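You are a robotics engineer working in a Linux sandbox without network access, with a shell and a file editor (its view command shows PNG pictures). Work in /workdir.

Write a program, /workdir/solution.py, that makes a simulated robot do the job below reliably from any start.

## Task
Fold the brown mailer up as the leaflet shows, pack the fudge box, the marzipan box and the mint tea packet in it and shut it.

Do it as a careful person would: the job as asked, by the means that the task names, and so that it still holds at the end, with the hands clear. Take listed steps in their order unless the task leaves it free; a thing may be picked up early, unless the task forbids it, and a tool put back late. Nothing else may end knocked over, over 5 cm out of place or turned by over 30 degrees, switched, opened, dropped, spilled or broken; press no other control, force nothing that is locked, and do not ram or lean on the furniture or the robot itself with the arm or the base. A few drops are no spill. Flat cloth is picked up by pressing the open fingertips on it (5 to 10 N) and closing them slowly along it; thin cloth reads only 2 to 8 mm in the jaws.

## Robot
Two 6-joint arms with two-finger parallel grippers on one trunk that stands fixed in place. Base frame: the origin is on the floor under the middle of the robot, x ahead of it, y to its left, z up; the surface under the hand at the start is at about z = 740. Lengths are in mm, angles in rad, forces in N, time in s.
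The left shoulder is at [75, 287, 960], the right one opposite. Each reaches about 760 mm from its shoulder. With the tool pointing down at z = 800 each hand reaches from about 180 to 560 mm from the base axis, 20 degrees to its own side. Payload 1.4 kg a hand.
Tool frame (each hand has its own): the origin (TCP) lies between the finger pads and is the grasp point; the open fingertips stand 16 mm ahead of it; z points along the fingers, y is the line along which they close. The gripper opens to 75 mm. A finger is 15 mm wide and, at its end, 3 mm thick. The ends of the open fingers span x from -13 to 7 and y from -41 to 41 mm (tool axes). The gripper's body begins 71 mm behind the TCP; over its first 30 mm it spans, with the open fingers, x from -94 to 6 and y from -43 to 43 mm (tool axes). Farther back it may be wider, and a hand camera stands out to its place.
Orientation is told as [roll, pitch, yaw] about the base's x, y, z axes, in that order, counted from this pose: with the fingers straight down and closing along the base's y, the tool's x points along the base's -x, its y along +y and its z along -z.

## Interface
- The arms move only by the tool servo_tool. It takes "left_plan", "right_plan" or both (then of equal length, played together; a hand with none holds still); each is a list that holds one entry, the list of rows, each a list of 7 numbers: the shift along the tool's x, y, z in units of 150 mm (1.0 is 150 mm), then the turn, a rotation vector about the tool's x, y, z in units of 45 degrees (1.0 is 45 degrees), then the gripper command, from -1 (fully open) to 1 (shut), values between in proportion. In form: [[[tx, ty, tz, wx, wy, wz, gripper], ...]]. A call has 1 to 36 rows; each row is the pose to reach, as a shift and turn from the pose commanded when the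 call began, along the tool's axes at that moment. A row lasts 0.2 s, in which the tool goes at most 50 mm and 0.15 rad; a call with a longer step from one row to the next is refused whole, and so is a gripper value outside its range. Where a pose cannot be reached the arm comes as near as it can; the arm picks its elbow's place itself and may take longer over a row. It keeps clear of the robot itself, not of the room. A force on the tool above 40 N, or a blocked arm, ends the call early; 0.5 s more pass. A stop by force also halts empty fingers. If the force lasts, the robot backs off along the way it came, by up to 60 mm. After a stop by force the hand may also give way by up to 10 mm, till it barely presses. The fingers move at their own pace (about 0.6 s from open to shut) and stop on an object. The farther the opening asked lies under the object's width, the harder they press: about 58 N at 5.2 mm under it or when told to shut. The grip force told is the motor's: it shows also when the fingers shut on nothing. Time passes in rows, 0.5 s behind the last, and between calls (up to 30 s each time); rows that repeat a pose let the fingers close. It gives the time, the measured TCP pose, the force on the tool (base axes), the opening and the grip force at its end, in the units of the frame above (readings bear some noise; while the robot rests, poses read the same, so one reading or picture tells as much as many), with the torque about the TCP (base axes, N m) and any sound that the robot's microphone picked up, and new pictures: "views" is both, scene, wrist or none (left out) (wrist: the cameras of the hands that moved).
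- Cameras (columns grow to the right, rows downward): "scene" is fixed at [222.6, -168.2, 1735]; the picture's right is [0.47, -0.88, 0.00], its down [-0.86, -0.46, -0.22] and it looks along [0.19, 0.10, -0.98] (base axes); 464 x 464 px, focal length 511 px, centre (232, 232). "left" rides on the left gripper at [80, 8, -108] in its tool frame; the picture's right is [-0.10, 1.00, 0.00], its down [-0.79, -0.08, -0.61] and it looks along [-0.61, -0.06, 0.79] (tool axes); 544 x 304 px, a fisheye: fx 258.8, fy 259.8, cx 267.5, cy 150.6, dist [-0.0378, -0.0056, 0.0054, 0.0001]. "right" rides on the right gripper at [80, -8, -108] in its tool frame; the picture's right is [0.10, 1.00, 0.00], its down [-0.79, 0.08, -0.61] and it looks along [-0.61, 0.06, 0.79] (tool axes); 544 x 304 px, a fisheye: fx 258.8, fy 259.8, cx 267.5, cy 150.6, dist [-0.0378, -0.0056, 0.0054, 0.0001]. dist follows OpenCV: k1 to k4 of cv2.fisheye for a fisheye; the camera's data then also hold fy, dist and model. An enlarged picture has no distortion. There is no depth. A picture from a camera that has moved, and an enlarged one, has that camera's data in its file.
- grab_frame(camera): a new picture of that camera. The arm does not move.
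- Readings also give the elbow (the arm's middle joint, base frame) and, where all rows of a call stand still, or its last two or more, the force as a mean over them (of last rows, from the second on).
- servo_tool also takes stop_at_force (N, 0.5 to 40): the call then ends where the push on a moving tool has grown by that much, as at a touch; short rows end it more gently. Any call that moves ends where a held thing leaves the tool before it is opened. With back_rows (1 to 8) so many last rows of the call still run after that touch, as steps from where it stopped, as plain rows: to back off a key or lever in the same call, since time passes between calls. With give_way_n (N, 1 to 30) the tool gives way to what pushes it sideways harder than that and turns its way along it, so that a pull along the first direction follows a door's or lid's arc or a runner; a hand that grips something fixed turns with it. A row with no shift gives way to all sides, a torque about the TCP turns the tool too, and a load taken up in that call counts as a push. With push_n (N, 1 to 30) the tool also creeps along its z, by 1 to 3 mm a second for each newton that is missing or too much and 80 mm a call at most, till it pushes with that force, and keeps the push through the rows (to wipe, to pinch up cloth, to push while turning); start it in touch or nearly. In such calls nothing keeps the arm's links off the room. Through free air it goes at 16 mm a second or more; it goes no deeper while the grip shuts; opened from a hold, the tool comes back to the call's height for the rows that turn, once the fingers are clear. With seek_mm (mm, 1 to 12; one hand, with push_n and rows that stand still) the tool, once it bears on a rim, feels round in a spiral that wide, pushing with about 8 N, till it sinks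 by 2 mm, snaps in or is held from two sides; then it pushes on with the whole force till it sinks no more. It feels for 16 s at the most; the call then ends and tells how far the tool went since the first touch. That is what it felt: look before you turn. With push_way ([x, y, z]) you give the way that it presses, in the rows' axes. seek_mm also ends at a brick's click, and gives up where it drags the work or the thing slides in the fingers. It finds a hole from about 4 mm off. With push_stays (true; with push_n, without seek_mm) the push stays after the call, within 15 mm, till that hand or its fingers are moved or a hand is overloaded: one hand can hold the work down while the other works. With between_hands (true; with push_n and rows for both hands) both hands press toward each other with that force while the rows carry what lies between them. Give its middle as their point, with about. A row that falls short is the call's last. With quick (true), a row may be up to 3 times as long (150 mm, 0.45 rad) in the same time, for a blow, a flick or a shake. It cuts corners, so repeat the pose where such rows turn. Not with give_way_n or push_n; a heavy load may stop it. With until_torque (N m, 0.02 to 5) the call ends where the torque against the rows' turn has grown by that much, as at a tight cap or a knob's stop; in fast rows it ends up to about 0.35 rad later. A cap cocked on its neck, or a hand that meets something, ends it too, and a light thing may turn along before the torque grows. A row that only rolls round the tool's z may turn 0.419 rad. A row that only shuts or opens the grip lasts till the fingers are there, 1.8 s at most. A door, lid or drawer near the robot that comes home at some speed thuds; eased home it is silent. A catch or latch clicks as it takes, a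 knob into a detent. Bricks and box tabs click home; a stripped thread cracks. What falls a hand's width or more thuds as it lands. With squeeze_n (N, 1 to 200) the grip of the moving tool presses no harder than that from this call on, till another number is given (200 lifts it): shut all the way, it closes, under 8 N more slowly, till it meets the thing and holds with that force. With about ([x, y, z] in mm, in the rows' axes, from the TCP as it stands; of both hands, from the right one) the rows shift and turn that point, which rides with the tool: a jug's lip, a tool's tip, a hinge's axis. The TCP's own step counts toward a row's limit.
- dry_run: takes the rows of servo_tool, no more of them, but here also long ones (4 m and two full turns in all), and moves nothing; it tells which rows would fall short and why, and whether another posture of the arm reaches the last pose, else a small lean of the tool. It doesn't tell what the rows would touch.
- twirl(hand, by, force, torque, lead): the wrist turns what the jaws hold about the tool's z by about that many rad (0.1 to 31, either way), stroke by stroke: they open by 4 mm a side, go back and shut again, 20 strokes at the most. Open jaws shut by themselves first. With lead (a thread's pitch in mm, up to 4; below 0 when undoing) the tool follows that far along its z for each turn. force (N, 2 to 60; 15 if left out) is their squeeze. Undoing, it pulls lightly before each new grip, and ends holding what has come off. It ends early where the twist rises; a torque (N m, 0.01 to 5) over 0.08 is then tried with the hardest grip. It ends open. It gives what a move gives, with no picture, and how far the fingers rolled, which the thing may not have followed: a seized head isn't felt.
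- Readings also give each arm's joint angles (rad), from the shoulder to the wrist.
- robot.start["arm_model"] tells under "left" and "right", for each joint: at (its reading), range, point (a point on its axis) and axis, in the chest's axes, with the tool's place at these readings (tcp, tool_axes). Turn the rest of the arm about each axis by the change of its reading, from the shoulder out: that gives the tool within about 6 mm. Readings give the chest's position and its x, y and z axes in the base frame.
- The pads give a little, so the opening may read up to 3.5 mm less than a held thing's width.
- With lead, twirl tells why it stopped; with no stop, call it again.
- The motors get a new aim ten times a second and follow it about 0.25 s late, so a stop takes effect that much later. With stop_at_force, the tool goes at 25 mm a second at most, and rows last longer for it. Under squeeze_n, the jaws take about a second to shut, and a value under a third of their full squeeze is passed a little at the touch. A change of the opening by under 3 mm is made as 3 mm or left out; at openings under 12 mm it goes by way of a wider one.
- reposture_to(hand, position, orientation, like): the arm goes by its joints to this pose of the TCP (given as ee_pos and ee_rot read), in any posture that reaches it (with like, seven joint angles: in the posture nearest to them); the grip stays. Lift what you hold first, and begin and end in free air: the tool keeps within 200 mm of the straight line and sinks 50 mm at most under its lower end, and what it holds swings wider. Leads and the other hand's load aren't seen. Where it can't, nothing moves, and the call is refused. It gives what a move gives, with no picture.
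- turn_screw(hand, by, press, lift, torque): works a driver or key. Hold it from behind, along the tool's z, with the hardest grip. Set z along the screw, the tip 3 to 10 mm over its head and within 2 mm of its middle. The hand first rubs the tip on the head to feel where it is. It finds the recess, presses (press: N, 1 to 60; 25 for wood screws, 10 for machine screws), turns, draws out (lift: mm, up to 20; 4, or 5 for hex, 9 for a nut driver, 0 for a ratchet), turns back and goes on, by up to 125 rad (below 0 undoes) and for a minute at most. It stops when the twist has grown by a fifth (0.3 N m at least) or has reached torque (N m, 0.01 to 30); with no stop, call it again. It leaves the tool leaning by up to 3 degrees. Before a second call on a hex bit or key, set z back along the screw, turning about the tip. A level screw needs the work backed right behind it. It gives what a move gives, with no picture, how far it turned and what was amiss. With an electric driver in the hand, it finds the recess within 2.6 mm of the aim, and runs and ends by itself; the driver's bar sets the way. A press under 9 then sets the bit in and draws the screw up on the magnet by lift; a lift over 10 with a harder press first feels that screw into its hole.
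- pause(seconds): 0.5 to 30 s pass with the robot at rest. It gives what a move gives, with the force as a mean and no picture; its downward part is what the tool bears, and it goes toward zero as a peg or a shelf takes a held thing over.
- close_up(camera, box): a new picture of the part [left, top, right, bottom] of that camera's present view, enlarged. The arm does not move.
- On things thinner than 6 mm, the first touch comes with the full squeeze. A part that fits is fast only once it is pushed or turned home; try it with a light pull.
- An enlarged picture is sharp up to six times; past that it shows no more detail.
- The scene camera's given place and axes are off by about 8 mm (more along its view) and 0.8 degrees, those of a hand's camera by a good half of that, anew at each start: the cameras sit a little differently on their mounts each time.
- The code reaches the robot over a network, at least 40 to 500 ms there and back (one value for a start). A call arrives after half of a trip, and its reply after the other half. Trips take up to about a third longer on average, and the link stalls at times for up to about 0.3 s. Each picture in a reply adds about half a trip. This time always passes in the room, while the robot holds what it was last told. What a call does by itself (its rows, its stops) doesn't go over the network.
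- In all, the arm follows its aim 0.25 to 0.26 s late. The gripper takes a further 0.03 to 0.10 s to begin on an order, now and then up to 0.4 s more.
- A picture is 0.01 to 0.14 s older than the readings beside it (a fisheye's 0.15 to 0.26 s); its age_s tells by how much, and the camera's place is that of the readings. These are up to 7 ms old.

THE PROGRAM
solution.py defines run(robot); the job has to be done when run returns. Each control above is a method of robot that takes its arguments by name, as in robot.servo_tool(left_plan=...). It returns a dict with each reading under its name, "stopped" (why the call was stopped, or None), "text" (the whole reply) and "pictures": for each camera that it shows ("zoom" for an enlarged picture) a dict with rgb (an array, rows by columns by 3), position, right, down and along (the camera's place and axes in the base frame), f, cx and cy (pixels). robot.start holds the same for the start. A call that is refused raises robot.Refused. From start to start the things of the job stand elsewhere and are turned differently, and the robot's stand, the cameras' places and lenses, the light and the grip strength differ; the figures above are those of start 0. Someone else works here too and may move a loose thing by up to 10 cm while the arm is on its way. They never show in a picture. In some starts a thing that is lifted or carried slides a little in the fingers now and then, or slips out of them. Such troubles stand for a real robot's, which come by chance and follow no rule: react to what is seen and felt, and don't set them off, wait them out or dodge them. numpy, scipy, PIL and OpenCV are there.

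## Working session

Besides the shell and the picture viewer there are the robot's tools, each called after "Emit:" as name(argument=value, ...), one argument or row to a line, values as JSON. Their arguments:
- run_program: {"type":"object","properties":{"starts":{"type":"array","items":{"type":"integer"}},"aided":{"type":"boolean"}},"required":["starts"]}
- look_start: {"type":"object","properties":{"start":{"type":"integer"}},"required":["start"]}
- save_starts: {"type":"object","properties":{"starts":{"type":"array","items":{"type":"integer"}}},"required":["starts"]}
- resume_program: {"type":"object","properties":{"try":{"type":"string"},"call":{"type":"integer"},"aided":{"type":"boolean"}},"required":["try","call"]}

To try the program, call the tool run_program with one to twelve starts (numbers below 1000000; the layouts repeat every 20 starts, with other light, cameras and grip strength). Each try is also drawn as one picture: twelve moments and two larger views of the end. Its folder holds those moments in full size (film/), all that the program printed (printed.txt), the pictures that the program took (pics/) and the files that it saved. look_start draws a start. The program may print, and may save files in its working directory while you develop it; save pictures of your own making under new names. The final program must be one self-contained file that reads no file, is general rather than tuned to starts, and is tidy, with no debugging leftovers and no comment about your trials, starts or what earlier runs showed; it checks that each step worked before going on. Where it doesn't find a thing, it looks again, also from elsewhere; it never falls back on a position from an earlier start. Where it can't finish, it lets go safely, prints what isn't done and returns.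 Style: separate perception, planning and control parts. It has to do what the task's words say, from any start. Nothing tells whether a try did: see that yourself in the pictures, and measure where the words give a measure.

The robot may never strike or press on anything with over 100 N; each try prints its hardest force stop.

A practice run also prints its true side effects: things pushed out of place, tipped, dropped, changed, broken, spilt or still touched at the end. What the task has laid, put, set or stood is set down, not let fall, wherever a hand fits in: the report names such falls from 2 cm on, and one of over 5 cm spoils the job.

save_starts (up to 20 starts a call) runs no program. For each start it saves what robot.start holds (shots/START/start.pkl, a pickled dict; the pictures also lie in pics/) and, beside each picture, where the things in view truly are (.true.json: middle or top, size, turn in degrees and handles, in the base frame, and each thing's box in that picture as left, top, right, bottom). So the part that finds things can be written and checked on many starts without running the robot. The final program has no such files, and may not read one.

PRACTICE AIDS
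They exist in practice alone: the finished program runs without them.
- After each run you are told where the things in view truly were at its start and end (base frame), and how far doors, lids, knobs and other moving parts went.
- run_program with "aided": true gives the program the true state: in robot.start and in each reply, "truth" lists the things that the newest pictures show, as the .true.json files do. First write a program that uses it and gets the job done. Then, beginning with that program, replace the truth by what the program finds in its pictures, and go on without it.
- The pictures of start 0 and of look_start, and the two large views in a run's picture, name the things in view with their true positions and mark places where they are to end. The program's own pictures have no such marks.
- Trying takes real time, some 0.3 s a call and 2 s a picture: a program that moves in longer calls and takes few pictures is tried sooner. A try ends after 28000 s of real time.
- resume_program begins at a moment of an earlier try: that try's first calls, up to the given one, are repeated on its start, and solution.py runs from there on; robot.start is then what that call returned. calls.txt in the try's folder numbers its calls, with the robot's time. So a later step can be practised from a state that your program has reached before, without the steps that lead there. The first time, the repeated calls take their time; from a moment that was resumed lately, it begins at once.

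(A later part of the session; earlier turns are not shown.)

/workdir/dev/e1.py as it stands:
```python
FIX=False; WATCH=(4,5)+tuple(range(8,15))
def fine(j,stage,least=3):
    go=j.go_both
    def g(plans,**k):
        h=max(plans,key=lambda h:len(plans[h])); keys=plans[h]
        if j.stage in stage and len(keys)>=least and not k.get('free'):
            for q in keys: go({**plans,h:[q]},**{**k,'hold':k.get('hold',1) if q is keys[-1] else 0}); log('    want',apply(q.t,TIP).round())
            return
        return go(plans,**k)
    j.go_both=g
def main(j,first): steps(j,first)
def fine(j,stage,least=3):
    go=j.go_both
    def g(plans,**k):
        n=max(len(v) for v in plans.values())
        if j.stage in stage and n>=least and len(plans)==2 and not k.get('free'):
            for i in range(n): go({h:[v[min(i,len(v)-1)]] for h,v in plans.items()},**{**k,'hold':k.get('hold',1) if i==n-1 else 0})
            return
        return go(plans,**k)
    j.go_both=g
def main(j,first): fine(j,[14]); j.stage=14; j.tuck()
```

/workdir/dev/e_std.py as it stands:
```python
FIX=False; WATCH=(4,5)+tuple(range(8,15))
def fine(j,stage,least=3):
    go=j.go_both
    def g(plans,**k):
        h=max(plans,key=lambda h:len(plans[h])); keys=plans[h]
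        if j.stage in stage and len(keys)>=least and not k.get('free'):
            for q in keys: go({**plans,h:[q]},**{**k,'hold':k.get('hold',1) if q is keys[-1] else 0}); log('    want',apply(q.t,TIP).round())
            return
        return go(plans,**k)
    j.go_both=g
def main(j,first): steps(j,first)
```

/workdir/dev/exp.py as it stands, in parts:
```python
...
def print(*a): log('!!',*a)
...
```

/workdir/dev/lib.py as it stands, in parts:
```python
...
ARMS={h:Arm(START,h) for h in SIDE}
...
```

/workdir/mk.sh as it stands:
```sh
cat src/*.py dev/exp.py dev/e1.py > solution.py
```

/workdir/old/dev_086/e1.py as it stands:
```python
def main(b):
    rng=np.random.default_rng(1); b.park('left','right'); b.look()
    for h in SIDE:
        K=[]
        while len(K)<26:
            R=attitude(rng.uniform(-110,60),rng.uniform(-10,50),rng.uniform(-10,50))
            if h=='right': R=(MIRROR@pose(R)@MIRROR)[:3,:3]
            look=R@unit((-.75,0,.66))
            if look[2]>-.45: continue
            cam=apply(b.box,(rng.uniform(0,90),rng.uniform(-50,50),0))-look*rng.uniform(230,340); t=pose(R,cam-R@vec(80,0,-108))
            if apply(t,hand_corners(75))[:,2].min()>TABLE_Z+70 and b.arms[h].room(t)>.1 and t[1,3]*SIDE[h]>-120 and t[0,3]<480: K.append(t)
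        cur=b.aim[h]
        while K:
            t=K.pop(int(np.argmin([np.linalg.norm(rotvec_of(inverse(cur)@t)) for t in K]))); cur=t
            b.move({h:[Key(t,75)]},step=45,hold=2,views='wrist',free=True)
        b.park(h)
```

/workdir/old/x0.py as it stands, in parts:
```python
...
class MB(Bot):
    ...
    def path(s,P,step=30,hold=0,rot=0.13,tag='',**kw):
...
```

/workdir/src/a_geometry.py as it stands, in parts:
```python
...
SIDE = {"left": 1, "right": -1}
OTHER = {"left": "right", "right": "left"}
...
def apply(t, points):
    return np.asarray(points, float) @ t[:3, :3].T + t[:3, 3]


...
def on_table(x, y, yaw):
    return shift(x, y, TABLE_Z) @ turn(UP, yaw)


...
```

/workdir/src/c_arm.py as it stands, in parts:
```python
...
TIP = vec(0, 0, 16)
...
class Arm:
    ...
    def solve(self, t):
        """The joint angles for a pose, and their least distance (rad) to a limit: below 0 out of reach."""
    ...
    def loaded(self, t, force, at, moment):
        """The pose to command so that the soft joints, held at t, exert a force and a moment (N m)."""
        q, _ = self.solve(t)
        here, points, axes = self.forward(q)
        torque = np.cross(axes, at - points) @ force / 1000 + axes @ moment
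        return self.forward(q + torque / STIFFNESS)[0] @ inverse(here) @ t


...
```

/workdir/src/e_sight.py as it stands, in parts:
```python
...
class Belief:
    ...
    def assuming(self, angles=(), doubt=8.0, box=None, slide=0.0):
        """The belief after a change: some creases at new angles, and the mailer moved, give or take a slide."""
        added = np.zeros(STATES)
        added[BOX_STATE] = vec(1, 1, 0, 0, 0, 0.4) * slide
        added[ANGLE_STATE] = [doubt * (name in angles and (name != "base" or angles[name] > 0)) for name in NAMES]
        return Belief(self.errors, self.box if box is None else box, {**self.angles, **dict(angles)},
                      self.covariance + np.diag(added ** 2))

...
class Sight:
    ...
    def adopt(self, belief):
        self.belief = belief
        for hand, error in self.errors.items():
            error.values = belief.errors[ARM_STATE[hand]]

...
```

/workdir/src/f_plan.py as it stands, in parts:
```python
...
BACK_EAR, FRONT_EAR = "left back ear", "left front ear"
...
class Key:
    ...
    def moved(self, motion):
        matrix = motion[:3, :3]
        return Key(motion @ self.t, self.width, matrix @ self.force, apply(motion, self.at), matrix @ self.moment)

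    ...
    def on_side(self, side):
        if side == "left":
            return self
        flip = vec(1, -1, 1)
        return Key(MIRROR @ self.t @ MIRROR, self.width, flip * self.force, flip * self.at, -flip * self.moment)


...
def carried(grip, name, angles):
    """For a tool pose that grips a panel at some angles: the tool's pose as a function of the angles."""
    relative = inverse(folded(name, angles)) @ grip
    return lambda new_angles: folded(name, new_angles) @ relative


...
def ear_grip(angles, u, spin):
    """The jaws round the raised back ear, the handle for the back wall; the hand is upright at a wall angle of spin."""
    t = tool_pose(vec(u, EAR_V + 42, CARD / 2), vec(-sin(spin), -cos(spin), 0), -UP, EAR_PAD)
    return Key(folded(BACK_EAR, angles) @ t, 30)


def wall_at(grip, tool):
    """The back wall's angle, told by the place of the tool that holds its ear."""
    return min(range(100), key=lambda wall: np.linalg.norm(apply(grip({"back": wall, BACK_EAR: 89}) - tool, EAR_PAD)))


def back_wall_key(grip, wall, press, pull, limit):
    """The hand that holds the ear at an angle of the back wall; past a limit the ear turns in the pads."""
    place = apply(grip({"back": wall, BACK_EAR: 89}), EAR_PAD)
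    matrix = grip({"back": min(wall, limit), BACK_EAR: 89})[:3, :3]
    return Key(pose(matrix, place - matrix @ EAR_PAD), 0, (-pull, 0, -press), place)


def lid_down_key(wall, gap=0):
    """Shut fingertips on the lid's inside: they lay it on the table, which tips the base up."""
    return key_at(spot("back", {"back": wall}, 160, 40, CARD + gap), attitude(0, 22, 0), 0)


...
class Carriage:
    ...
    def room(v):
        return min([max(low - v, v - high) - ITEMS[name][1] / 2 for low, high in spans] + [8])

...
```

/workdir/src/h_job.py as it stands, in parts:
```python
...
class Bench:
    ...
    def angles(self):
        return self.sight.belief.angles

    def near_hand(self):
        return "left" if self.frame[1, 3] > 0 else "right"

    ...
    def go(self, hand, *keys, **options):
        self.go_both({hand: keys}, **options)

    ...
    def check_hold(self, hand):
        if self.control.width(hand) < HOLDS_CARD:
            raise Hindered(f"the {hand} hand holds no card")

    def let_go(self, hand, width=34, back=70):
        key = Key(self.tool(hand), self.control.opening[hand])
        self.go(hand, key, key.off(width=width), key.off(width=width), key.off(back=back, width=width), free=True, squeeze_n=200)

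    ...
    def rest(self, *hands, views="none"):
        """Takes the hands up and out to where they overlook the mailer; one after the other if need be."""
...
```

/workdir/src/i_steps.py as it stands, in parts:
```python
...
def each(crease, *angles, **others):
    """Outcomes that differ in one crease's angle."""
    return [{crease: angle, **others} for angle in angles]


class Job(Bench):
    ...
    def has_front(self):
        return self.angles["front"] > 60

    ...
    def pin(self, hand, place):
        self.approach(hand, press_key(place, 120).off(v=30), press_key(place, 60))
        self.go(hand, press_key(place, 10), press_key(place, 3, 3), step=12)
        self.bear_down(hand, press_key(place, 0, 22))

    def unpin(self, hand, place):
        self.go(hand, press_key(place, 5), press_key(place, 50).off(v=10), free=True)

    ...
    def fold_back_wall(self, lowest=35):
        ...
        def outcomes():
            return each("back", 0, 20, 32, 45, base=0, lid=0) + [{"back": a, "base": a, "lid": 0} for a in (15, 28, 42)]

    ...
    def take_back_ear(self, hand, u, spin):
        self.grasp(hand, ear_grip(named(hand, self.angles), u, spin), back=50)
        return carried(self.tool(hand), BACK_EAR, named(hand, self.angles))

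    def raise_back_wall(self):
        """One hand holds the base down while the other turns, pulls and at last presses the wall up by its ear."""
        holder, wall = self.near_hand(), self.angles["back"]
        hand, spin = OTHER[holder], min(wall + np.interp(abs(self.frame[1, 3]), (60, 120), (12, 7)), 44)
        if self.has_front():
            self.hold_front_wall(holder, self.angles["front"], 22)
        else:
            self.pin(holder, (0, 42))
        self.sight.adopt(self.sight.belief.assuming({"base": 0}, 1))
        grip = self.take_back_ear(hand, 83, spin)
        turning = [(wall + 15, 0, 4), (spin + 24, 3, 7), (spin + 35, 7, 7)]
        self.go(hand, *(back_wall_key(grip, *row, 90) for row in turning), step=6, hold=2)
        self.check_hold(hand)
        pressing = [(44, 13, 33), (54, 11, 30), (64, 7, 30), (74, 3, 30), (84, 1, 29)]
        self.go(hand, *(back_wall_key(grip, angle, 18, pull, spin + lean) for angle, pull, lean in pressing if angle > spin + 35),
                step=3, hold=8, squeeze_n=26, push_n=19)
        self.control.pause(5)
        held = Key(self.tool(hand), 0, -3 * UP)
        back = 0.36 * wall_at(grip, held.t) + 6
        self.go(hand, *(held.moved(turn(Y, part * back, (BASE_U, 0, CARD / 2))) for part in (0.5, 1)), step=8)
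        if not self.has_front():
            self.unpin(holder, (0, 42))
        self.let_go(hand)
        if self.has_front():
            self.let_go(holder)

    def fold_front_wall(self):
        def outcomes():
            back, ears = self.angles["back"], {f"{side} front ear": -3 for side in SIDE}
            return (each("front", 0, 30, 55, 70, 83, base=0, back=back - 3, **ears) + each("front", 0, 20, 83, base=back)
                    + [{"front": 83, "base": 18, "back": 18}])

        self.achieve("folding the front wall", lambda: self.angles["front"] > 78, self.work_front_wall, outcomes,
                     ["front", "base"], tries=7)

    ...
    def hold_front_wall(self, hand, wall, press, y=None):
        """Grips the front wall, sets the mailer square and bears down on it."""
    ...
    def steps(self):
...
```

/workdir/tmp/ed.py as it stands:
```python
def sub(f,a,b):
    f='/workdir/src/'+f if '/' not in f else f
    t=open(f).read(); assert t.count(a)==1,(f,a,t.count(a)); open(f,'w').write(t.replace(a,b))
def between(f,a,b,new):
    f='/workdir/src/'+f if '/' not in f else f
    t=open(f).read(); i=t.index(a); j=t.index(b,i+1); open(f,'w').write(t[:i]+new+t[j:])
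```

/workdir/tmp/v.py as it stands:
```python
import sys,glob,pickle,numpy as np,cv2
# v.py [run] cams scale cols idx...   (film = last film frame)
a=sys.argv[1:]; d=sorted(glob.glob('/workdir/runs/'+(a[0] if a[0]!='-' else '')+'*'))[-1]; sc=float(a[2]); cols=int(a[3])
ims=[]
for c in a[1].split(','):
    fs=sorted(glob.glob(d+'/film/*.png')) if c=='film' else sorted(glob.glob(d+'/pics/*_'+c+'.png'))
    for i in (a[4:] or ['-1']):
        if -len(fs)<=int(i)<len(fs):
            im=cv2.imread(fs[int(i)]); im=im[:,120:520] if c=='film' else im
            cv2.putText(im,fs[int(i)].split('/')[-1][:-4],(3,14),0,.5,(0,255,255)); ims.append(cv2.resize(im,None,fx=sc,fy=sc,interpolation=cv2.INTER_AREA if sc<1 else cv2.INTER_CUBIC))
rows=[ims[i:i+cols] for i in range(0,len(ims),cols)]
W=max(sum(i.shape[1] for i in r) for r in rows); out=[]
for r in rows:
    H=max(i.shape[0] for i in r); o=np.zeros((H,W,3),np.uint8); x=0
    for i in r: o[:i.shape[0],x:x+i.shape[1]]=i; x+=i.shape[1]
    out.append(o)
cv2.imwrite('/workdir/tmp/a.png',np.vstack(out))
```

```bash
cd /workdir; ./lg "" 150 | head -40
```

```text
--- 128_start6
resume 0.9 124_start6/sta stage 13
258 L[81 2 200] F[-10 3 -4] w54 M[366 26]0 lid=-1
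 glance sh0.65/17 [0 0 0] d[0 -1]0.3
259 L[-29 8 127] F[4 -2 2] w54 M[367 26]0 flap=76 lid=47
260 R[75 8 52] F[0 -1 3] w0
261 R[67 7 43] F[7 3 -3] w0
262 L[-21 6 117] F[-3 2 6] w54 R[67 8 45] F[5 1 -2] w0 M[368 25]0 flap=93 lid=50
263 L[-19 6 112] F[1 -2 2] w48 R[66 8 44] F[5 0 -3] w0 flap=105 lid=54
264 L[-17 6 110] F[-1 -4 4] w43/3 R[65 8 44] F[2 -1 -2] w0 flap=116
265 L[-23 6 99] F[-1 -3 3] w42 R[65 8 44] F[3 -1 -1] w0 lid=62
266 L[-28 7 87] F[-1 -2 0] w42 R[64 8 45] F[-1 -1 0] w0 lid=70
267 L[-30 7 79] F[-1 1 4] w46 R[66 8 44] F[-2 -1 -1] w0 M[367 25]0 flap=114 lid=72
268 L[-33 6 79] F[-3 1 3] w56 R[66 8 44] F[6 0 -2] w0 flap=103
269 L[-37 6 79] F[-2 2 3] w66 R[66 8 44] F[5 2 -1] w0 M[365 25]0
270 L[-47 8 76] F[-3 2 2] w75 R[66 8 44] F[5 1 -2] w0 M[361 26]0 flap=98 lid=80
271 R[92 8 112] F[1 1 -3] w0 M[360 26]0
272 R[-40 -210 169] F[5 1 1] w75
273 L[-49 8 69] F[-6 5 19] w75 flap=88 lid=92
274 L[-52 11 65] F[-4 2 23] w75
275 L[-49 4 129] F[1 0 -2] w75
END stage 14 cpu 0 calls 18 {'Rfe': 90, 'Lout': 90, 'Lfe': 90, 'front': 89, 'Ltop': 85, 'Rtop': 80, 'Rin': 99, 'Rout': 90, 'Lbe': 90, 'Lin': 94, 'back
```

```bash
cd /workdir; python3 - <<'E'
import sys; sys.path.insert(0,'tmp')
from ed import *
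sub('src/i_steps.py','[(44, 13, 33), (54, 11, 30), (64, 7, 30), (74, 3, 30), (84, 1, 29)]','[(44, 15, 33), (54, 13, 30), (64, 9, 30), (74, 4, 30), (84, 1, 29)]')
sub('src/i_steps.py','back_wall_key(grip, angle, 18, pull, spin + lean)','back_wall_key(grip, angle, 24, pull, spin + lean)')
sub('src/i_steps.py','step=3, hold=8, squeeze_n=26, push_n=19)','step=3, hold=8, squeeze_n=32, push_n=25)')
E
cp dev/e_std.py dev/e1.py; cat >> dev/e1.py <<'E'
def main(j,first): steps(j,4,5)
E
sh mk.sh; for s in 8 9 15 17; do ./lg 124_start$s 120 4-4 | grep -E "back=|^S" | cut -c1-90; done
```

```text
113 R[46 -93 33] F[0 -2 16] w2 back=42
116 R[62 -93 37] F[-5 -5 -6] w2 M[347 119]1 back=17
S@119 n2 sh0.96 back=13~1.6 d[-2 2]0.1 lid:4/0
127 R[35 -91 29] F[1 -2 14] w2 Rbe=89 back=58
130 R[55 -90 39] F[-7 -7 -6] w2 back=29
131 L[1 47 54] F[1 -2 -2] w60 M[321 108]2 t1 back=27
S@133 n2 sh0.96 back=25~1.8 d[-1 2]-0.3
141 R[29 -91 26] F[0 0 19] w2 back=67
142 R[29 -93 24] F[-2 -2 21] w2 back=69
144 R[49 -91 38] F[-9 -6 -3] w2 back=37
146 R[53 -91 114] F[-3 -2 -2] w34 M[315 105]2 back=34
S@147 n2 sh0.98 back=33~1.5 d[-1 2]0.0
155 R[25 -92 23] F[-1 -2 23] w2 back=69
156 R[22 -93 17] F[-2 -3 19] w2 back=80
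158 R[40 -91 36] F[-8 -6 1] w2 back=44
160 R[56 -87 108] F[-10 -6 -1] w34 back=40 lid=-2
S@161 n2 sh0.98 back=39~1.5 d[-1 2]0.4
86 R[44 -92 33] F[0 -1 17] w2 back=46
89 R[64 -92 38] F[-5 -4 -7] w2 back=19
S@92 n2 sh0.96 back=16~1.8 d[-2 -2]0.5
100 R[31 -91 25] F[0 -1 18] w2 Rbe=90 back=64
101 R[21 -91 10] F[-1 0 20] w2 back=85
103 R[36 -89 31] F[-4 -4 7] w2 back=48
105 R[48 -87 93] F[-1 0 -2] w34 back=43
S@106 n2 sh0.96 back=41~1.7 d[-2 -2]0.6
79 R[43 -91 33] F[3 0 12] w2 back=46
80 R[38 -92 29] F[1 -4 23] w2 back=49
82 R[61 -91 37] F[-2 -2 -3] w2 back=22
S@85 n2 sh0.92 back=17~1.6 d[-1 -2]0.0 back:17/21 lid:5/-0
93 R[34 -92 27] F[2 -1 19] w2 back=61
94 R[23 -93 15] F[-4 -4 19] w2 back=81
96 R[41 -91 34] F[-5 -3 6] w2 back=45
98 R[54 -92 98] F[1 1 -2] w34 back=40 lid=-2
S@99 n2 sh0.93 back=39~1.5 d[-1 -2]-0.1
80 R[43 -91 37] F[1 0 18] w2 back=47
83 R[61 -92 45] F[-7 -4 -6] w2 M[346 19]2 t1 back=20
S@86 n2 sh0.95 back=16~1.5 d[1 1]0.1
94 R[30 -92 28] F[-5 -4 24] w2 back=65
95 R[19 -92 15] F[-3 -3 19] w2 back=85
97 R[37 -91 34] F[-6 -4 0] w2 back=48
99 R[43 -92 101] F[1 1 -3] w34 back=42 lid=-2
S@100 n2 sh0.96 back=43~1.6 d[2 1]0.2
```

Emit:
resume_program(
  try="124_start12",
  call=69,
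  aided=true,
)

```text
start 12: the program ran to its end; ended at 368 s after 68 calls; force stops 0; side effects: none; picture: runs/129_start12/film.png
truly, at the start (base frame, mm): brown mailer middle [315.0, 97.0, 741.0], turned -89.0 degrees; fudge box middle [535.0, 305.0, 749.0], turned -120.0 degrees; brown mailer inside top [319.0, 97.0, 743.0], turned -89.0 degrees; marzipan box middle [308.0, -214.0, 749.0], turned 102.0 degrees; mint tea packet middle [496.0, -128.0, 749.0], turned -164.0 degrees; brown mailer right inner wall middle [319.0, -97.0, 741.0], turned to 0.0 degrees (shut 90.0, open 0.0); brown mailer right wall top middle [318.0, -63.0, 741.0], turned to 0.0 degrees (shut 90.0, open 0.0); brown mailer right outer wall middle [318.0, -28.0, 741.0], turned to -0.0 degrees (shut 90.0, open 0.0); brown mailer right back ear middle [407.0, -18.0, 741.0], turned to 0.0 degrees (shut 90.0, open 0.0); brown mailer right front ear middle [228.0, -21.0, 741.0], turned to -0.0 degrees (shut 90.0, open 0.0); brown mailer left outer wall middle [313.0, 222.0, 741.0], turned to -0.0 degrees (shut 90.0, open 0.0); brown mailer left front ear middle [224.0, 211.0, 741.0], turned to -0.0 degrees (shut 90.0, open 0.0); brown mailer front wall middle [225.0, 95.0, 741.0], turned to 0.0 degrees (shut 90.0, open 0.0); brown mailer left wall top middle [313.0, 257.0, 741.0], turned to 0.0 degrees (shut 90.0, open 0.0); brown mailer left back ear middle [402.0, 215.0, 741.0], turned to 0.0 degrees (shut 90.0, open 0.0); brown mailer back wall middle [406.0, 98.0, 741.0], turned to -0.0 degrees (shut 90.0, open 0.0)
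truly, at the end (base frame, mm): brown mailer middle [286.0, 71.0, 742.0], turned -93.0 degrees; fudge box middle [532.0, 289.0, 749.0], turned -179.0 degrees; brown mailer inside top [290.0, 71.0, 743.0], turned -93.0 degrees; marzipan box middle [308.0, -214.0, 749.0], turned 102.0 degrees; mint tea packet middle [496.0, -128.0, 749.0], turned -164.0 degrees; brown mailer right inner wall middle [277.0, -122.0, 743.0], turned to -0.1 degrees (shut 90.0, open 0.0); brown mailer left inner wall middle [295.0, 265.0, 742.0], turned to 0.0 degrees (shut 90.0, open 0.0); brown mailer right wall top middle [279.0, -88.0, 742.0], turned to -0.1 degrees (shut 90.0, open 0.0); brown mailer left wall top middle [294.0, 231.0, 742.0], turned to 0.1 degrees (shut 90.0, open 0.0); brown mailer right back ear middle [359.0, -22.0, 777.0], turned to 90.6 degrees (shut 90.0, open 0.0); brown mailer right outer wall middle [280.0, -53.0, 742.0], turned to 0.7 degrees (shut 90.0, open 0.0); brown mailer left outer wall middle [292.0, 196.0, 741.0], turned to -0.0 degrees (shut 90.0, open 0.0); brown mailer left back ear middle [367.0, 158.0, 777.0], turned to 88.5 degrees (shut 90.0, open 0.0); brown mailer left front ear middle [203.0, 192.0, 742.0], turned to 0.2 degrees (shut 90.0, open 0.0); brown mailer right front ear middle [192.0, -40.0, 742.0], turned to 0.0 degrees (shut 90.0, open 0.0); brown mailer right lid wing middle [452.0, -42.0, 786.0], turned to 0.0 degrees (shut 90.0, open 0.0)
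truly, parts that move: brown mailer right inner wall turns from 90 (shut) to 0 (open) degrees: 0 at the start, -0.2 to 0 on the way, -0.1 at the end; brown mailer right wall top turns from 90 (shut) to 0 (open) degrees: 0 at the start, -0.2 to 0.1 on the way, -0.1 at the end; brown mailer right outer wall turns from 90 (shut) to 0 (open) degrees: -0 at the start, -0 to 0.7 on the way, 0.7 at the end; brown mailer right back ear turns from 90 (shut) to 0 (open) degrees: 0 at the start, 0 to 155.1 on the way, 90.6 at the end; brown mailer right front ear turns from 90 (shut) to 0 (open) degrees: -0 at the start, -0 to 0.1 on the way, 0 at the end; brown mailer left outer wall turns from 90 (shut) to 0 (open) degrees: -0 at the start, -0 to 0.6 on the way, -0 at the end; brown mailer left front ear turns from 90 (shut) to 0 (open) degrees: -0 at the start, -0 to 0.2 on the way, 0.2 at the end; brown mailer front wall turns from 90 (shut) to 0 (open) degrees: 0 at the start, 0 to 0 on the way, 0 at the end
```

```bash
cd /workdir; ./lg "" 150 4-4 | grep -v glance | head -50; ./sm
```

```text
--- 129_start12
resume 0.5 124_start12/st stage 3
== 4 raise the back wall
70 L[-2 36 66] F[0 0 3] w60 M[329 78]-1
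71 L[-5 39 8] F[-2 2 12] w60
72 L[-8 40 6] F[-2 2 26] w60
73 L[-7 40 7] F[0 1 21] w60
74 R[88 -91 84] F[-9 -7 0] w30
75 R[76 -92 33] F[3 1 1] w30
76 R[76 -91 32] F[-5 -5 0] w2 Rbe=89
77 R[45 -93 32] F[3 1 16] w2 back=46
EASED r -0.05 raise_back_wall 1718
78 R[42 -94 26] F[4 -2 25] w2 back=42
79
80 R[64 -92 36] F[-4 -4 0] w2 back=16
81 L[2 46 57] F[0 -1 -4] w60 M[317 74]-1 t2 Rbe=91
82 R[57 -95 109] F[1 0 -2] w34 M[321 77]-2
83 L[-39 209 175] F[-3 0 0] w75 R[-32 -212 177] F[3 3 0] w75
S@83 n2 sh0.97 back=13~1.6 d[-2 1]0.6
84 L[-1 37 66] F[1 1 2] w60
85 L[-5 40 8] F[-1 2 14] w60
86 L[-9 41 6] F[-1 1 25] w60
87 L[-8 41 7] F[0 1 23] w60
88 R[74 -93 89] F[-8 -5 0] w30
89 R[66 -92 38] F[-7 -5 1] w30
90 R[66 -91 38] F[3 2 3] w2 M[321 77]-1
EASED r -0.01 raise_back_wall 1715
91 R[37 -91 31] F[3 0 17] w2 M[320 77]-2 back=55
EASED r -0.08 raise_back_wall 1718
92 R[33 -94 25] F[0 -2 26] w2 M[320 77]-1 back=53
93
94 R[58 -90 39] F[-5 -5 0] w2 Rbe=92 back=24
95 L[-1 46 55] F[0 0 -3] w60 M[311 74]-2 t2
96 R[62 -89 115] F[-2 0 -2] w34 M[312 74]-1 Rbe=91
97 L[-32 210 175] F[-4 -1 -2] w75 R[-23 -212 176] F[5 3 0] w75
S@97 n2 sh0.94 back=19~1.5 d[-1 2]-0.3 back:19/23 lid:4/-0
98 L[-3 36 67] F[0 1 3] w60
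99 L[-5 40 8] F[0 2 14] w60
100 L[-8 42 5] F[-2 3 26] w60
101 L[-7 41 7] F[-2 1 20] w60
102 R[71 -90 92] F[0 0 3] w30
103 R[62 -89 39] F[0 -2 3] w30
104 R[62 -90 38] F[1 0 4] w2
EASED r -0.07 raise_back_wall 1715
105 R[36 -91 31] F[1 -3 23] w2 back=57
EASED r -0.11 raise_back_wall 1718
106 R[35 -94 27] F[1 -2 26] w2 back=55
107
108 R[59 -90 40] F[-7 -6 -3] w2 back=27
109 L[2 47 56] F[0 -2 -4] w60 M[303 72]-2 t1
--- 129_start12 [4] EASED r -0.05 raise_back_wall 1718 @83 back=13 EASED r -0.01 raise_back_wall 1715 EASED r -0.08 raise_back_wall 1718 @97 back=19 back:19/23 lid:4/-0 EASED r -0.07 raise_back_wall 1715 EASED r -0.11 raise_back_wall 1718 @111 back=23 EASED r -0.12 raise_back_wall 1715 EASED r -0.14 raise_back_wall 1718 
 !! raising the back wall: a pose is out of reach
 @125 back=20 back:20/56 EASED r -0.17 raise_back_wall 1715 EASED r -0.18 raise_back_wall 1718 
 !! raising the back wall: a pose is out of reach
 @137 back=19 back:19/54 lid:4/-1 
 !! all
 
END stage 4 cpu 9 calls 68 {'Rin': 0, 'R
```

```bash
cd /workdir; python3 - <<'E'
import sys; sys.path.insert(0,'tmp')
from ed import *
sub('src/i_steps.py','grip = self.take_back_ear(hand, 83, spin)','grip = self.take_back_ear(hand, 74, spin)')
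sub('src/i_steps.py','[(44, 15, 33), (54, 13, 30), (64, 9, 30), (74, 4, 30), (84, 1, 29)]','[(44, 13, 35), (54, 12, 34), (64, 9, 32), (74, 5, 31), (82, 2, 30)]')
sub('src/i_steps.py','back_wall_key(grip, angle, 24, pull, spin + lean)','back_wall_key(grip, angle, 20, pull, spin + lean)')
sub('src/i_steps.py','squeeze_n=32, push_n=25)','squeeze_n=30, push_n=21)')
E
cp dev/e_std.py dev/e1.py; cat >> dev/e1.py <<'E'
def main(j,first): fine(j,[4]); j.stage=4; j.raise_back_wall(); j.rest(*SIDE,views='wrist')
E
sh mk.sh
```

```text
(no output)
```

Emit:
resume_program(
  try="124_start12",
  call=69,
  aided=true,
)

```text
start 12: the program ran to its end; ended at 223 s after 19 calls; force stops 0; side effects: none; picture: runs/130_start12/film.png
truly, at the start (base frame, mm): brown mailer middle [315.0, 97.0, 741.0], turned -89.0 degrees; fudge box middle [535.0, 305.0, 749.0], turned -120.0 degrees; brown mailer inside top [319.0, 97.0, 743.0], turned -89.0 degrees; marzipan box middle [308.0, -214.0, 749.0], turned 102.0 degrees; mint tea packet middle [496.0, -128.0, 749.0], turned -164.0 degrees; brown mailer right inner wall middle [319.0, -97.0, 741.0], turned to 0.0 degrees (shut 90.0, open 0.0); brown mailer right wall top middle [318.0, -63.0, 741.0], turned to 0.0 degrees (shut 90.0, open 0.0); brown mailer right outer wall middle [318.0, -28.0, 741.0], turned to -0.0 degrees (shut 90.0, open 0.0); brown mailer right back ear middle [407.0, -18.0, 741.0], turned to 0.0 degrees (shut 90.0, open 0.0); brown mailer right front ear middle [228.0, -21.0, 741.0], turned to -0.0 degrees (shut 90.0, open 0.0); brown mailer left outer wall middle [313.0, 222.0, 741.0], turned to -0.0 degrees (shut 90.0, open 0.0); brown mailer left front ear middle [224.0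, 211.0, 741.0], turned to -0.0 degrees (shut 90.0, open 0.0); brown mailer front wall middle [225.0, 95.0, 741.0], turned to 0.0 degrees (shut 90.0, open 0.0); brown mailer left wall top middle [313.0, 257.0, 741.0], turned to 0.0 degrees (shut 90.0, open 0.0); brown mailer left back ear middle [402.0, 215.0, 741.0], turned to 0.0 degrees (shut 90.0, open 0.0); brown mailer back wall middle [406.0, 98.0, 741.0], turned to -0.0 degrees (shut 90.0, open 0.0)
truly, at the end (base frame, mm): brown mailer middle [318.0, 75.0, 742.0], turned -92.0 degrees; fudge box middle [532.0, 289.0, 749.0], turned -179.0 degrees; brown mailer inside top [322.0, 75.0, 743.0], turned -92.0 degrees; marzipan box middle [308.0, -214.0, 749.0], turned 102.0 degrees; mint tea packet middle [496.0, -128.0, 749.0], turned -164.0 degrees; brown mailer right inner wall middle [310.0, -119.0, 742.0], turned to -0.0 degrees (shut 90.0, open 0.0); brown mailer left inner wall middle [325.0, 269.0, 743.0], turned to 0.1 degrees (shut 90.0, open 0.0); brown mailer right wall top middle [311.0, -85.0, 742.0], turned to 0.0 degrees (shut 90.0, open 0.0); brown mailer left wall top middle [324.0, 235.0, 742.0], turned to 0.2 degrees (shut 90.0, open 0.0); brown mailer right outer wall middle [313.0, -50.0, 742.0], turned to 0.0 degrees (shut 90.0, open 0.0); brown mailer left outer wall middle [322.0, 200.0, 742.0], turned to 0.6 degrees (shut 90.0, open 0.0); brown mailer left front ear middle [233.0, 195.0, 742.0], turned to 1.3 degrees (shut 90.0, open 0.0); brown mailer right back ear middle [396.0, -19.0, 774.0], turned to 87.4 degrees (shut 90.0, open 0.0); brown mailer right front ear middle [224.0, -38.0, 742.0], turned to -0.0 degrees (shut 90.0, open 0.0); brown mailer left back ear middle [403.0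, 162.0, 774.0], turned to 89.4 degrees (shut 90.0, open 0.0); long slat middle [411.0, -303.0, 770.0], turned -180.0 degrees
truly, parts that move: brown mailer right inner wall turns from 90 (shut) to 0 (open) degrees: 0 at the start, 0 to 0 on the way, -0 at the end; brown mailer right wall top turns from 90 (shut) to 0 (open) degrees: 0 at the start, 0 to 0.1 on the way, 0 at the end; brown mailer right outer wall turns from 90 (shut) to 0 (open) degrees: -0 at the start, -0 to -0 on the way, 0 at the end; brown mailer right back ear turns from 90 (shut) to 0 (open) degrees: 0 at the start, 0 to 90.6 on the way, 87.4 at the end; brown mailer right front ear turns from 90 (shut) to 0 (open) degrees: -0 at the start, -0 to -0 on the way, -0 at the end; brown mailer left outer wall turns from 90 (shut) to 0 (open) degrees: -0 at the start, -0 to 1.6 on the way, 0.6 at the end; brown mailer left front ear turns from 90 (shut) to 0 (open) degrees: -0 at the start, -0 to 1.4 on the way, 1.3 at the end; brown mailer front wall turns from 90 (shut) to 0 (open) degrees: 0 at the start, 0 to 0 on the way, -0 at the end
```

```bash
cd /workdir; ./lg "" 150 | grep -v glance | tail -32; python3 tmp/v.py - right 0.6 3 2 4 6 7 8 10
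```

```text
resume 0.5 124_start12/st stage 3
70 L[-2 36 66] F[1 0 3] w60 M[329 78]-1
71 L[-6 40 8] F[-3 2 13] w60
72 L[-9 41 6] F[-2 2 26] w60
73 L[-8 41 7] F[-1 1 24] w60
74 R[77 -92 86] F[-2 -3 1] w30
75 R[68 -91 33] F[0 -1 2] w30
76 R[69 -91 31] F[7 5 4] w2
77 R[59 -92 33] F[8 2 7] w2 Rbe=89 back=15
 want [61 91 33]
78 R[47 -93 30] F[4 -1 14] w2 back=35
 want [51 91 32]
79 R[41 -93 27] F[0 -1 19] w2 back=46
 want [45 91 30]
EASED r -0.07 go 1407
80 R[40 -94 24] F[5 0 23] w2 Rbe=90 back=38
 want [39 91 27]
EASED r -0.06 go 1407
81 R[40 -94 23] F[5 -3 24] w2
 want [33 91 22]
EASED r -0.04 go 1407
82 R[38 -95 22] F[7 -1 25] w2 back=40
 want [27 91 17]
EASED r -0.02 go 1407
83 R[40 -93 26] F[5 -2 20] w2
 want [24 91 12]
84
85 R[57 -94 38] F[-5 -5 -7] w2 M[327 77]-2 t1 back=16
86 L[0 45 55] F[0 0 -3] w60 Lout=2 M[317 75]-2 t3 Rbe=89
87 R[48 -96 119] F[0 0 -3] w34 M[318 75]-2
88 L[-39 210 175] F[2 0 1] w75 R[-33 -213 176] F[4 4 0] w75
END stage 4 cpu 0 calls 19 {'Rin': 0, 'Rtop': 0, 'Rout': 0, 'Rbe': 87, 'Rfe': 0, 'Lout': 1, 'Lfe': 1, 'front': 0, 'Ltop': 0, 'Lbe': 89, 'back': 14, 'L
```

View /workdir/tmp/a.png

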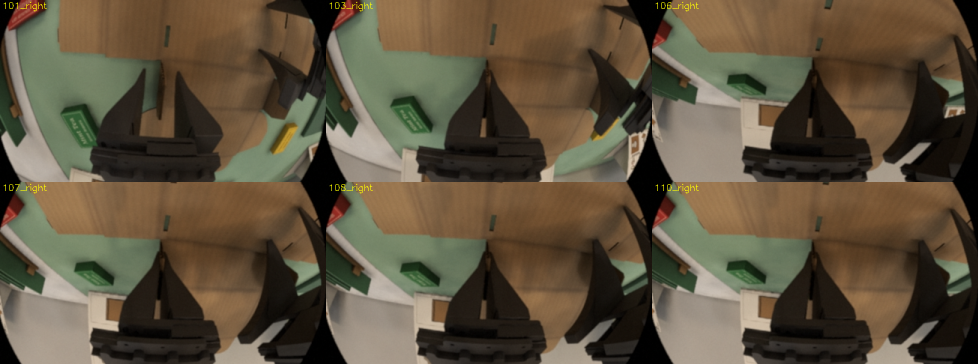

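```bash
cd /workdir; cat > tmp/r5.py <<'E'
import sys; sys.path.insert(0,'/workdir/dev')
from lib import *
A=ARMS['right']; print(np.degrees(A.range).round().T)
for x,y in ((329,78),(345,68),(360,78),(345,20),(345,120)):
  fr=on_table(x,y,0); ang={'back':0,BACK_EAR:89}; spin=10.5
  grip=carried(ear_grip(ang,83,spin).t,BACK_EAR,ang)
  for a,pull,lean in [(44, 13, 35), (54, 12, 34), (64, 9, 32), (82, 2, 30)]:
    k=back_wall_key(grip,a,20,pull,spin+lean).on_side('right').moved(fr); c=A.loaded(k.t,k.force,k.at,k.moment)
    q,m=A.solve(c); print(x,y,a,np.degrees(A.solve(k.t)[0]).round(),np.degrees(q).round(),'%.2f %.2f %.2f'%(A.room(k.t),m,A.room(c)),(apply(c,TIP)-apply(k.t,TIP)).round(),'lean %.0f'%np.degrees(np.arcsin(c[0,2])))
E
python3 tmp/r5.py
```

```text
[[-148.  -88.    2.  -88.    2. -118.]
 [ 173.  118.  175.   88.  178.  118.]]
329 78 44 [ 48.  32. 112.  11. 114.  42.] [ 49.  34. 114.  25. 105.  42.] 0.25 0.64 0.03 [-73. -35. -31.] lean 16
329 78 54 [ 49.  31. 114.  10. 114.  43.] [ 50.  33. 116.  22. 106.  43.] 0.21 0.66 -0.01 [-69. -34. -31.] lean 18
329 78 64 [ 49.  32. 114.  11. 113.  44.] [ 50.  33. 115.  22. 106.  44.] 0.18 0.66 0.00 [-58. -30. -27.] lean 18
329 78 82 [ 50.  33. 115.  11. 112.  45.] [ 50.  34. 116.  17. 108.  45.] 0.14 0.66 0.04 [-34. -21. -20.] lean 22
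345 68 44 [ 45.  32. 112.  10. 112.  40.] [ 46.  34. 113.  24. 104.  40.] 0.33 0.64 0.10 [-76. -35. -32.] lean 16
345 68 54 [ 46.  32. 114.   9. 113.  41.] [ 47.  33. 115.  22. 105.  41.] 0.29 0.66 0.06 [-72. -34. -32.] lean 17
345 68 64 [ 47.  32. 114.  10. 112.  41.] [ 47.  34. 115.  21. 105.  41.] 0.26 0.65 0.08 [-61. -30. -27.] lean 18
345 68 82 [ 47.  33. 114.  11. 111.  43.] [ 47.  34. 115.  17. 107.  43.] 0.22 0.66 0.11 [-35. -21. -20.] lean 22
360 78 44 [ 45.  35. 107.  12. 112.  39.] [ 46.  37. 108.  26. 104.  39.] 0.40 0.59 0.17 [-77. -34. -34.] lean 16
360 78 54 [ 46.  35. 109.  11. 113.  40.] [ 46.  36. 110.  24. 105.  40.] 0.36 0.61 0.14 [-73. -34. -33.] lean 17
360 78 64 [ 46.  35. 108.  12. 112.  41.] [ 46.  37. 110.  23. 105.  41.] 0.34 0.60 0.15 [-62. -30. -29.] lean 18
360 78 82 [ 47.  36. 109.  13. 111.  42.] [ 47.  37. 110.  19. 107.  42.] 0.29 0.61 0.18 [-36. -21. -21.] lean 22
345 20 44 [ 40.  27. 121.   4. 110.  34.] [ 40.  29. 123.  19. 103.  34.] 0.33 0.73 0.08 [-81. -34. -32.] lean 15
345 20 54 [ 41.  26. 124.   3. 111.  35.] [ 41.  28. 125.  17. 104.  35.] 0.29 0.75 0.05 [-77. -33. -31.] lean 16
345 20 64 [ 41.  27. 123.   4. 110.  36.] [ 41.  28. 125.  16. 104.  36.] 0.26 0.74 0.06 [-65. -29. -27.] lean 17
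345 20 82 [ 42.  28. 124.   4. 109.  37.] [ 42.  29. 125.  11. 106.  37.] 0.22 0.75 0.10 [-38. -20. -19.] lean 21
345 120 44 [ 50.  39.  99.  18. 114.  45.] [ 51.  41. 101.  31. 105.  45.] 0.33 0.52 0.11 [-72. -34. -33.] lean 17
345 120 54 [ 51.  39. 101.  16. 115.  45.] [ 52.  40. 103.  29. 106.  45.] 0.29 0.54 0.07 [-68. -33. -33.] lean 18
345 120 64 [ 51.  39. 101.  18. 114.  46.] [ 52.  41. 102.  28. 107.  46.] 0.26 0.53 0.09 [-58. -30. -29.] lean 18
345 120 82 [ 52.  40. 102.  18. 113.  47.] [ 52.  41. 103.  24. 109.  47.] 0.22 0.54 0.12 [-33. -22. -22.] lean 22
```

```bash
cd /workdir; python3 - <<'E'
import sys; sys.path.insert(0,'tmp')
from ed import *
between('src/i_steps.py','    def raise_back_wall(self):','    def fold_front_wall(self):','''    def raise_back_wall(self):
        """One hand holds the base down while the other turns the wall up by its ear, as far as the wrist allows."""
        holder, wall = self.near_hand(), self.angles["back"]
        hand, spin = OTHER[holder], min(wall + np.interp(abs(self.frame[1, 3]), (60, 120), (12, 7)), 42)
        if self.has_front():
            self.hold_front_wall(holder, self.angles["front"], 22)
        else:
            self.pin(holder, (0, 42))
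        self.sight.adopt(self.sight.belief.assuming({"base": 0}, 1))
        grip, top = self.take_back_ear(hand, 84, spin), spin + 42
        self.go(hand, *(raising_key(grip, angle) for angle in np.linspace(wall + 12, top, 5)), step=6, hold=25)
        self.check_hold(hand)
        self.go(hand, *(back_wall_key(grip, sprung_back(top) + more, 2, 0) for more in (15, 2)), step=8)
        self.let_go(hand)
        if self.has_front():
            self.let_go(holder)
        else:
            self.unpin(holder, (0, 42))

''')
sub('src/i_steps.py','return each("back", 0, 20, 32, 45, base=0, lid=0) + [{"back": a, "base": a, "lid": 0} for a in (15, 28, 42)]','return each("back", 0, 20, 32, 45, base=0) + [{"back": angle, "base": angle} for angle in (15, 28, 42)]')
between('src/f_plan.py','def wall_at(grip, tool):','def back_wall_key(','''def sprung_back(angle):
    """Where a crease comes to rest after it has been held at an angle."""
    return 0.63 * (angle - 12)


''')
sub('src/f_plan.py','def back_wall_key(grip, wall, press, pull, limit):','def back_wall_key(grip, wall, press, pull, limit=90):')
sub('src/f_plan.py','def lid_down_key(wall, gap=0):','''def raising_key(grip, wall):
    """The pads' torque alone is too weak for the crease: the hand helps by a pull at first and by a press later."""
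    return back_wall_key(grip, wall, np.interp(wall, (15, 35, 50, 75), (0, 3, 7, 11)), np.interp(wall, (15, 30, 48, 75), (4, 7, 7, 2)))


def lid_down_key(wall, gap=0):''')
E
cp dev/e_std.py dev/e1.py; cat >> dev/e1.py <<'E'
def main(j,first): steps(j,4,5)
E
sh mk.sh
```

```text
(no output)
```

Emit:
resume_program(
  try="124_start12",
  call=69,
  aided=true,
)

```text
start 12: the program ran to its end; ended at 321 s after 52 calls; force stops 0; side effects: none; picture: runs/131_start12/film.png
truly, at the start (base frame, mm): brown mailer middle [315.0, 97.0, 741.0], turned -89.0 degrees; fudge box middle [535.0, 305.0, 749.0], turned -120.0 degrees; brown mailer inside top [319.0, 97.0, 743.0], turned -89.0 degrees; marzipan box middle [308.0, -214.0, 749.0], turned 102.0 degrees; mint tea packet middle [496.0, -128.0, 749.0], turned -164.0 degrees; brown mailer right inner wall middle [319.0, -97.0, 741.0], turned to 0.0 degrees (shut 90.0, open 0.0); brown mailer right wall top middle [318.0, -63.0, 741.0], turned to 0.0 degrees (shut 90.0, open 0.0); brown mailer right outer wall middle [318.0, -28.0, 741.0], turned to -0.0 degrees (shut 90.0, open 0.0); brown mailer right back ear middle [407.0, -18.0, 741.0], turned to 0.0 degrees (shut 90.0, open 0.0); brown mailer right front ear middle [228.0, -21.0, 741.0], turned to -0.0 degrees (shut 90.0, open 0.0); brown mailer left outer wall middle [313.0, 222.0, 741.0], turned to -0.0 degrees (shut 90.0, open 0.0); brown mailer left front ear middle [224.0, 211.0, 741.0], turned to -0.0 degrees (shut 90.0, open 0.0); brown mailer front wall middle [225.0, 95.0, 741.0], turned to 0.0 degrees (shut 90.0, open 0.0); brown mailer left wall top middle [313.0, 257.0, 741.0], turned to 0.0 degrees (shut 90.0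, open 0.0); brown mailer left back ear middle [402.0, 215.0, 741.0], turned to 0.0 degrees (shut 90.0, open 0.0); brown mailer back wall middle [406.0, 98.0, 741.0], turned to -0.0 degrees (shut 90.0, open 0.0)
truly, at the end (base frame, mm): brown mailer middle [348.0, 80.0, 741.0], turned -91.0 degrees; fudge box middle [532.0, 289.0, 749.0], turned -179.0 degrees; brown mailer inside top [352.0, 80.0, 743.0], turned -91.0 degrees; marzipan box middle [308.0, -214.0, 749.0], turned 102.0 degrees; mint tea packet middle [496.0, -128.0, 749.0], turned -164.0 degrees; brown mailer left front ear middle [287.0, 197.0, 771.0], turned to -1.9 degrees (shut 90.0, open 0.0); brown mailer left inner wall middle [351.0, 274.0, 742.0], turned to -0.0 degrees (shut 90.0, open 0.0); brown mailer right inner wall middle [345.0, -114.0, 742.0], turned to -0.0 degrees (shut 90.0, open 0.0); brown mailer right front ear middle [283.0, -35.0, 771.0], turned to -1.9 degrees (shut 90.0, open 0.0); brown mailer left wall top middle [351.0, 240.0, 742.0], turned to 0.1 degrees (shut 90.0, open 0.0); brown mailer right wall top middle [346.0, -80.0, 742.0], turned to 0.1 degrees (shut 90.0, open 0.0); brown mailer left outer wall middle [350.0, 205.0, 742.0], turned to 0.0 degrees (shut 90.0, open 0.0); brown mailer right outer wall middle [346.0, -45.0, 741.0], turned to 0.0 degrees (shut 90.0, open 0.0); brown mailer left back ear middle [421.0, 169.0, 780.0], turned to 89.3 degrees (shut 90.0, open 0.0); brown mailer right back ear middle [418.0, -11.0, 780.0], turned to 89.3 degrees (shut 90.0, open 0.0); long slat middle [411.0, -303.0, 770.0], turned -180.0 degrees
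truly, parts that move: brown mailer right inner wall turns from 90 (shut) to 0 (open) degrees: 0 at the start, 0 to 0 on the way, -0 at the end; brown mailer right wall top turns from 90 (shut) to 0 (open) degrees: 0 at the start, 0 to 0.1 on the way, 0.1 at the end; brown mailer right outer wall turns from 90 (shut) to 0 (open) degrees: -0 at the start, -0 to 0.2 on the way, 0 at the end; brown mailer right back ear turns from 90 (shut) to 0 (open) degrees: 0 at the start, 0 to 91.2 on the way, 89.3 at the end; brown mailer right front ear turns from 90 (shut) to 0 (open) degrees: -0 at the start, -15.1 to -0 on the way, -1.9 at the end; brown mailer left outer wall turns from 90 (shut) to 0 (open) degrees: -0 at the start, -0 to 0.4 on the way, 0 at the end; brown mailer left front ear turns from 90 (shut) to 0 (open) degrees: -0 at the start, -15.1 to -0 on the way, -1.9 at the end; brown mailer front wall turns from 90 (shut) to 0 (open) degrees: 0 at the start, 0 to 143.5 on the way, 83.3 at the end
```

```bash
cd /workdir; ./lg "" 150 4-4 | grep -v glance | head -44; ./sm
```

```text
--- 131_start12
resume 0.5 124_start12/st stage 3
== 4 raise the back wall
70 L[-2 36 66] F[0 0 3] w60 M[329 78]-1
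71 L[-5 39 8] F[-2 2 12] w60
72 L[-8 40 6] F[-2 2 26] w60
73 L[-7 40 7] F[0 1 21] w60
74 R[89 -91 84] F[-9 -7 0] w30
75 R[76 -92 31] F[5 3 0] w30
76 R[76 -91 31] F[-6 -4 0] w2 Rbe=89
77 R[42 -92 30] F[2 0 14] w2 back=53
78 R[42 -92 30] F[3 -1 14] w2
79 R[61 -93 35] F[-5 -5 5] w2 back=28
80 R[40 -94 96] F[0 -1 -2] w34 back=24
81 L[0 46 56] F[0 0 -4] w60
82 L[-39 209 175] F[-4 -1 -1] w75 R[-33 -212 173] F[-1 0 -3] w75
S@82 n2 sh0.93 back=23~0.6 d[-3 1]-0.0
83 L[-1 36 65] F[-1 1 2] w60
84 L[-6 39 8] F[-3 3 10] w60
85 L[-8 41 6] F[-3 3 27] w60
86 L[-7 41 7] F[-3 3 22] w60
87 R[66 -92 91] F[1 0 2] w30
88 R[58 -91 41] F[0 -1 2] w30
89 R[58 -91 40] F[-6 -6 2] w2
EASED r -0.04 raise_back_wall 1719
90 R[30 -92 26] F[-5 -2 25] w2 Rbe=91 back=69
91 R[30 -92 26] F[-4 -4 26] w2
92 R[47 -92 37] F[-4 -4 8] w2 back=43
93 R[35 -93 101] F[1 1 -3] w34 back=32
94 L[1 45 54] F[0 -1 -4] w60
95 L[-39 209 175] F[0 0 0] w75 R[-32 -212 173] F[2 2 0] w75
S@95 n2 sh0.94 back=32~1.0 d[-3 2]-0.0
96 L[-1 37 66] F[0 0 3] w60
97 L[-6 39 8] F[0 3 11] w60
98 L[-8 41 6] F[-3 2 26] w60
99 L[-8 40 7] F[0 1 23] w60
100 R[59 -92 92] F[0 -1 2] w30
101 R[50 -92 38] F[1 1 2] w30
102 R[51 -91 38] F[-8 -5 2] w2 Rbe=89
EASED r -0.06 raise_back_wall 1719
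103 R[27 -94 18] F[-7 -4 26] w2 back=74
104 R[27 -94 18] F[-6 -4 26] w2
105 R[42 -92 33] F[-5 -5 7] w2 back=48
106 R[36 -94 97] F[1 1 -3] w34 back=35
--- 131_start12 [4] @82 back=23 EASED r -0.04 raise_back_wall 1719 @95 back=32 EASED r -0.06 raise_back_wall 1719 @108 back=35 [5] @112 front=-0 base=36 @121 front=86 base=3 
END stage 5 cpu 9 calls 52 {'Rin': 0, 'R
```

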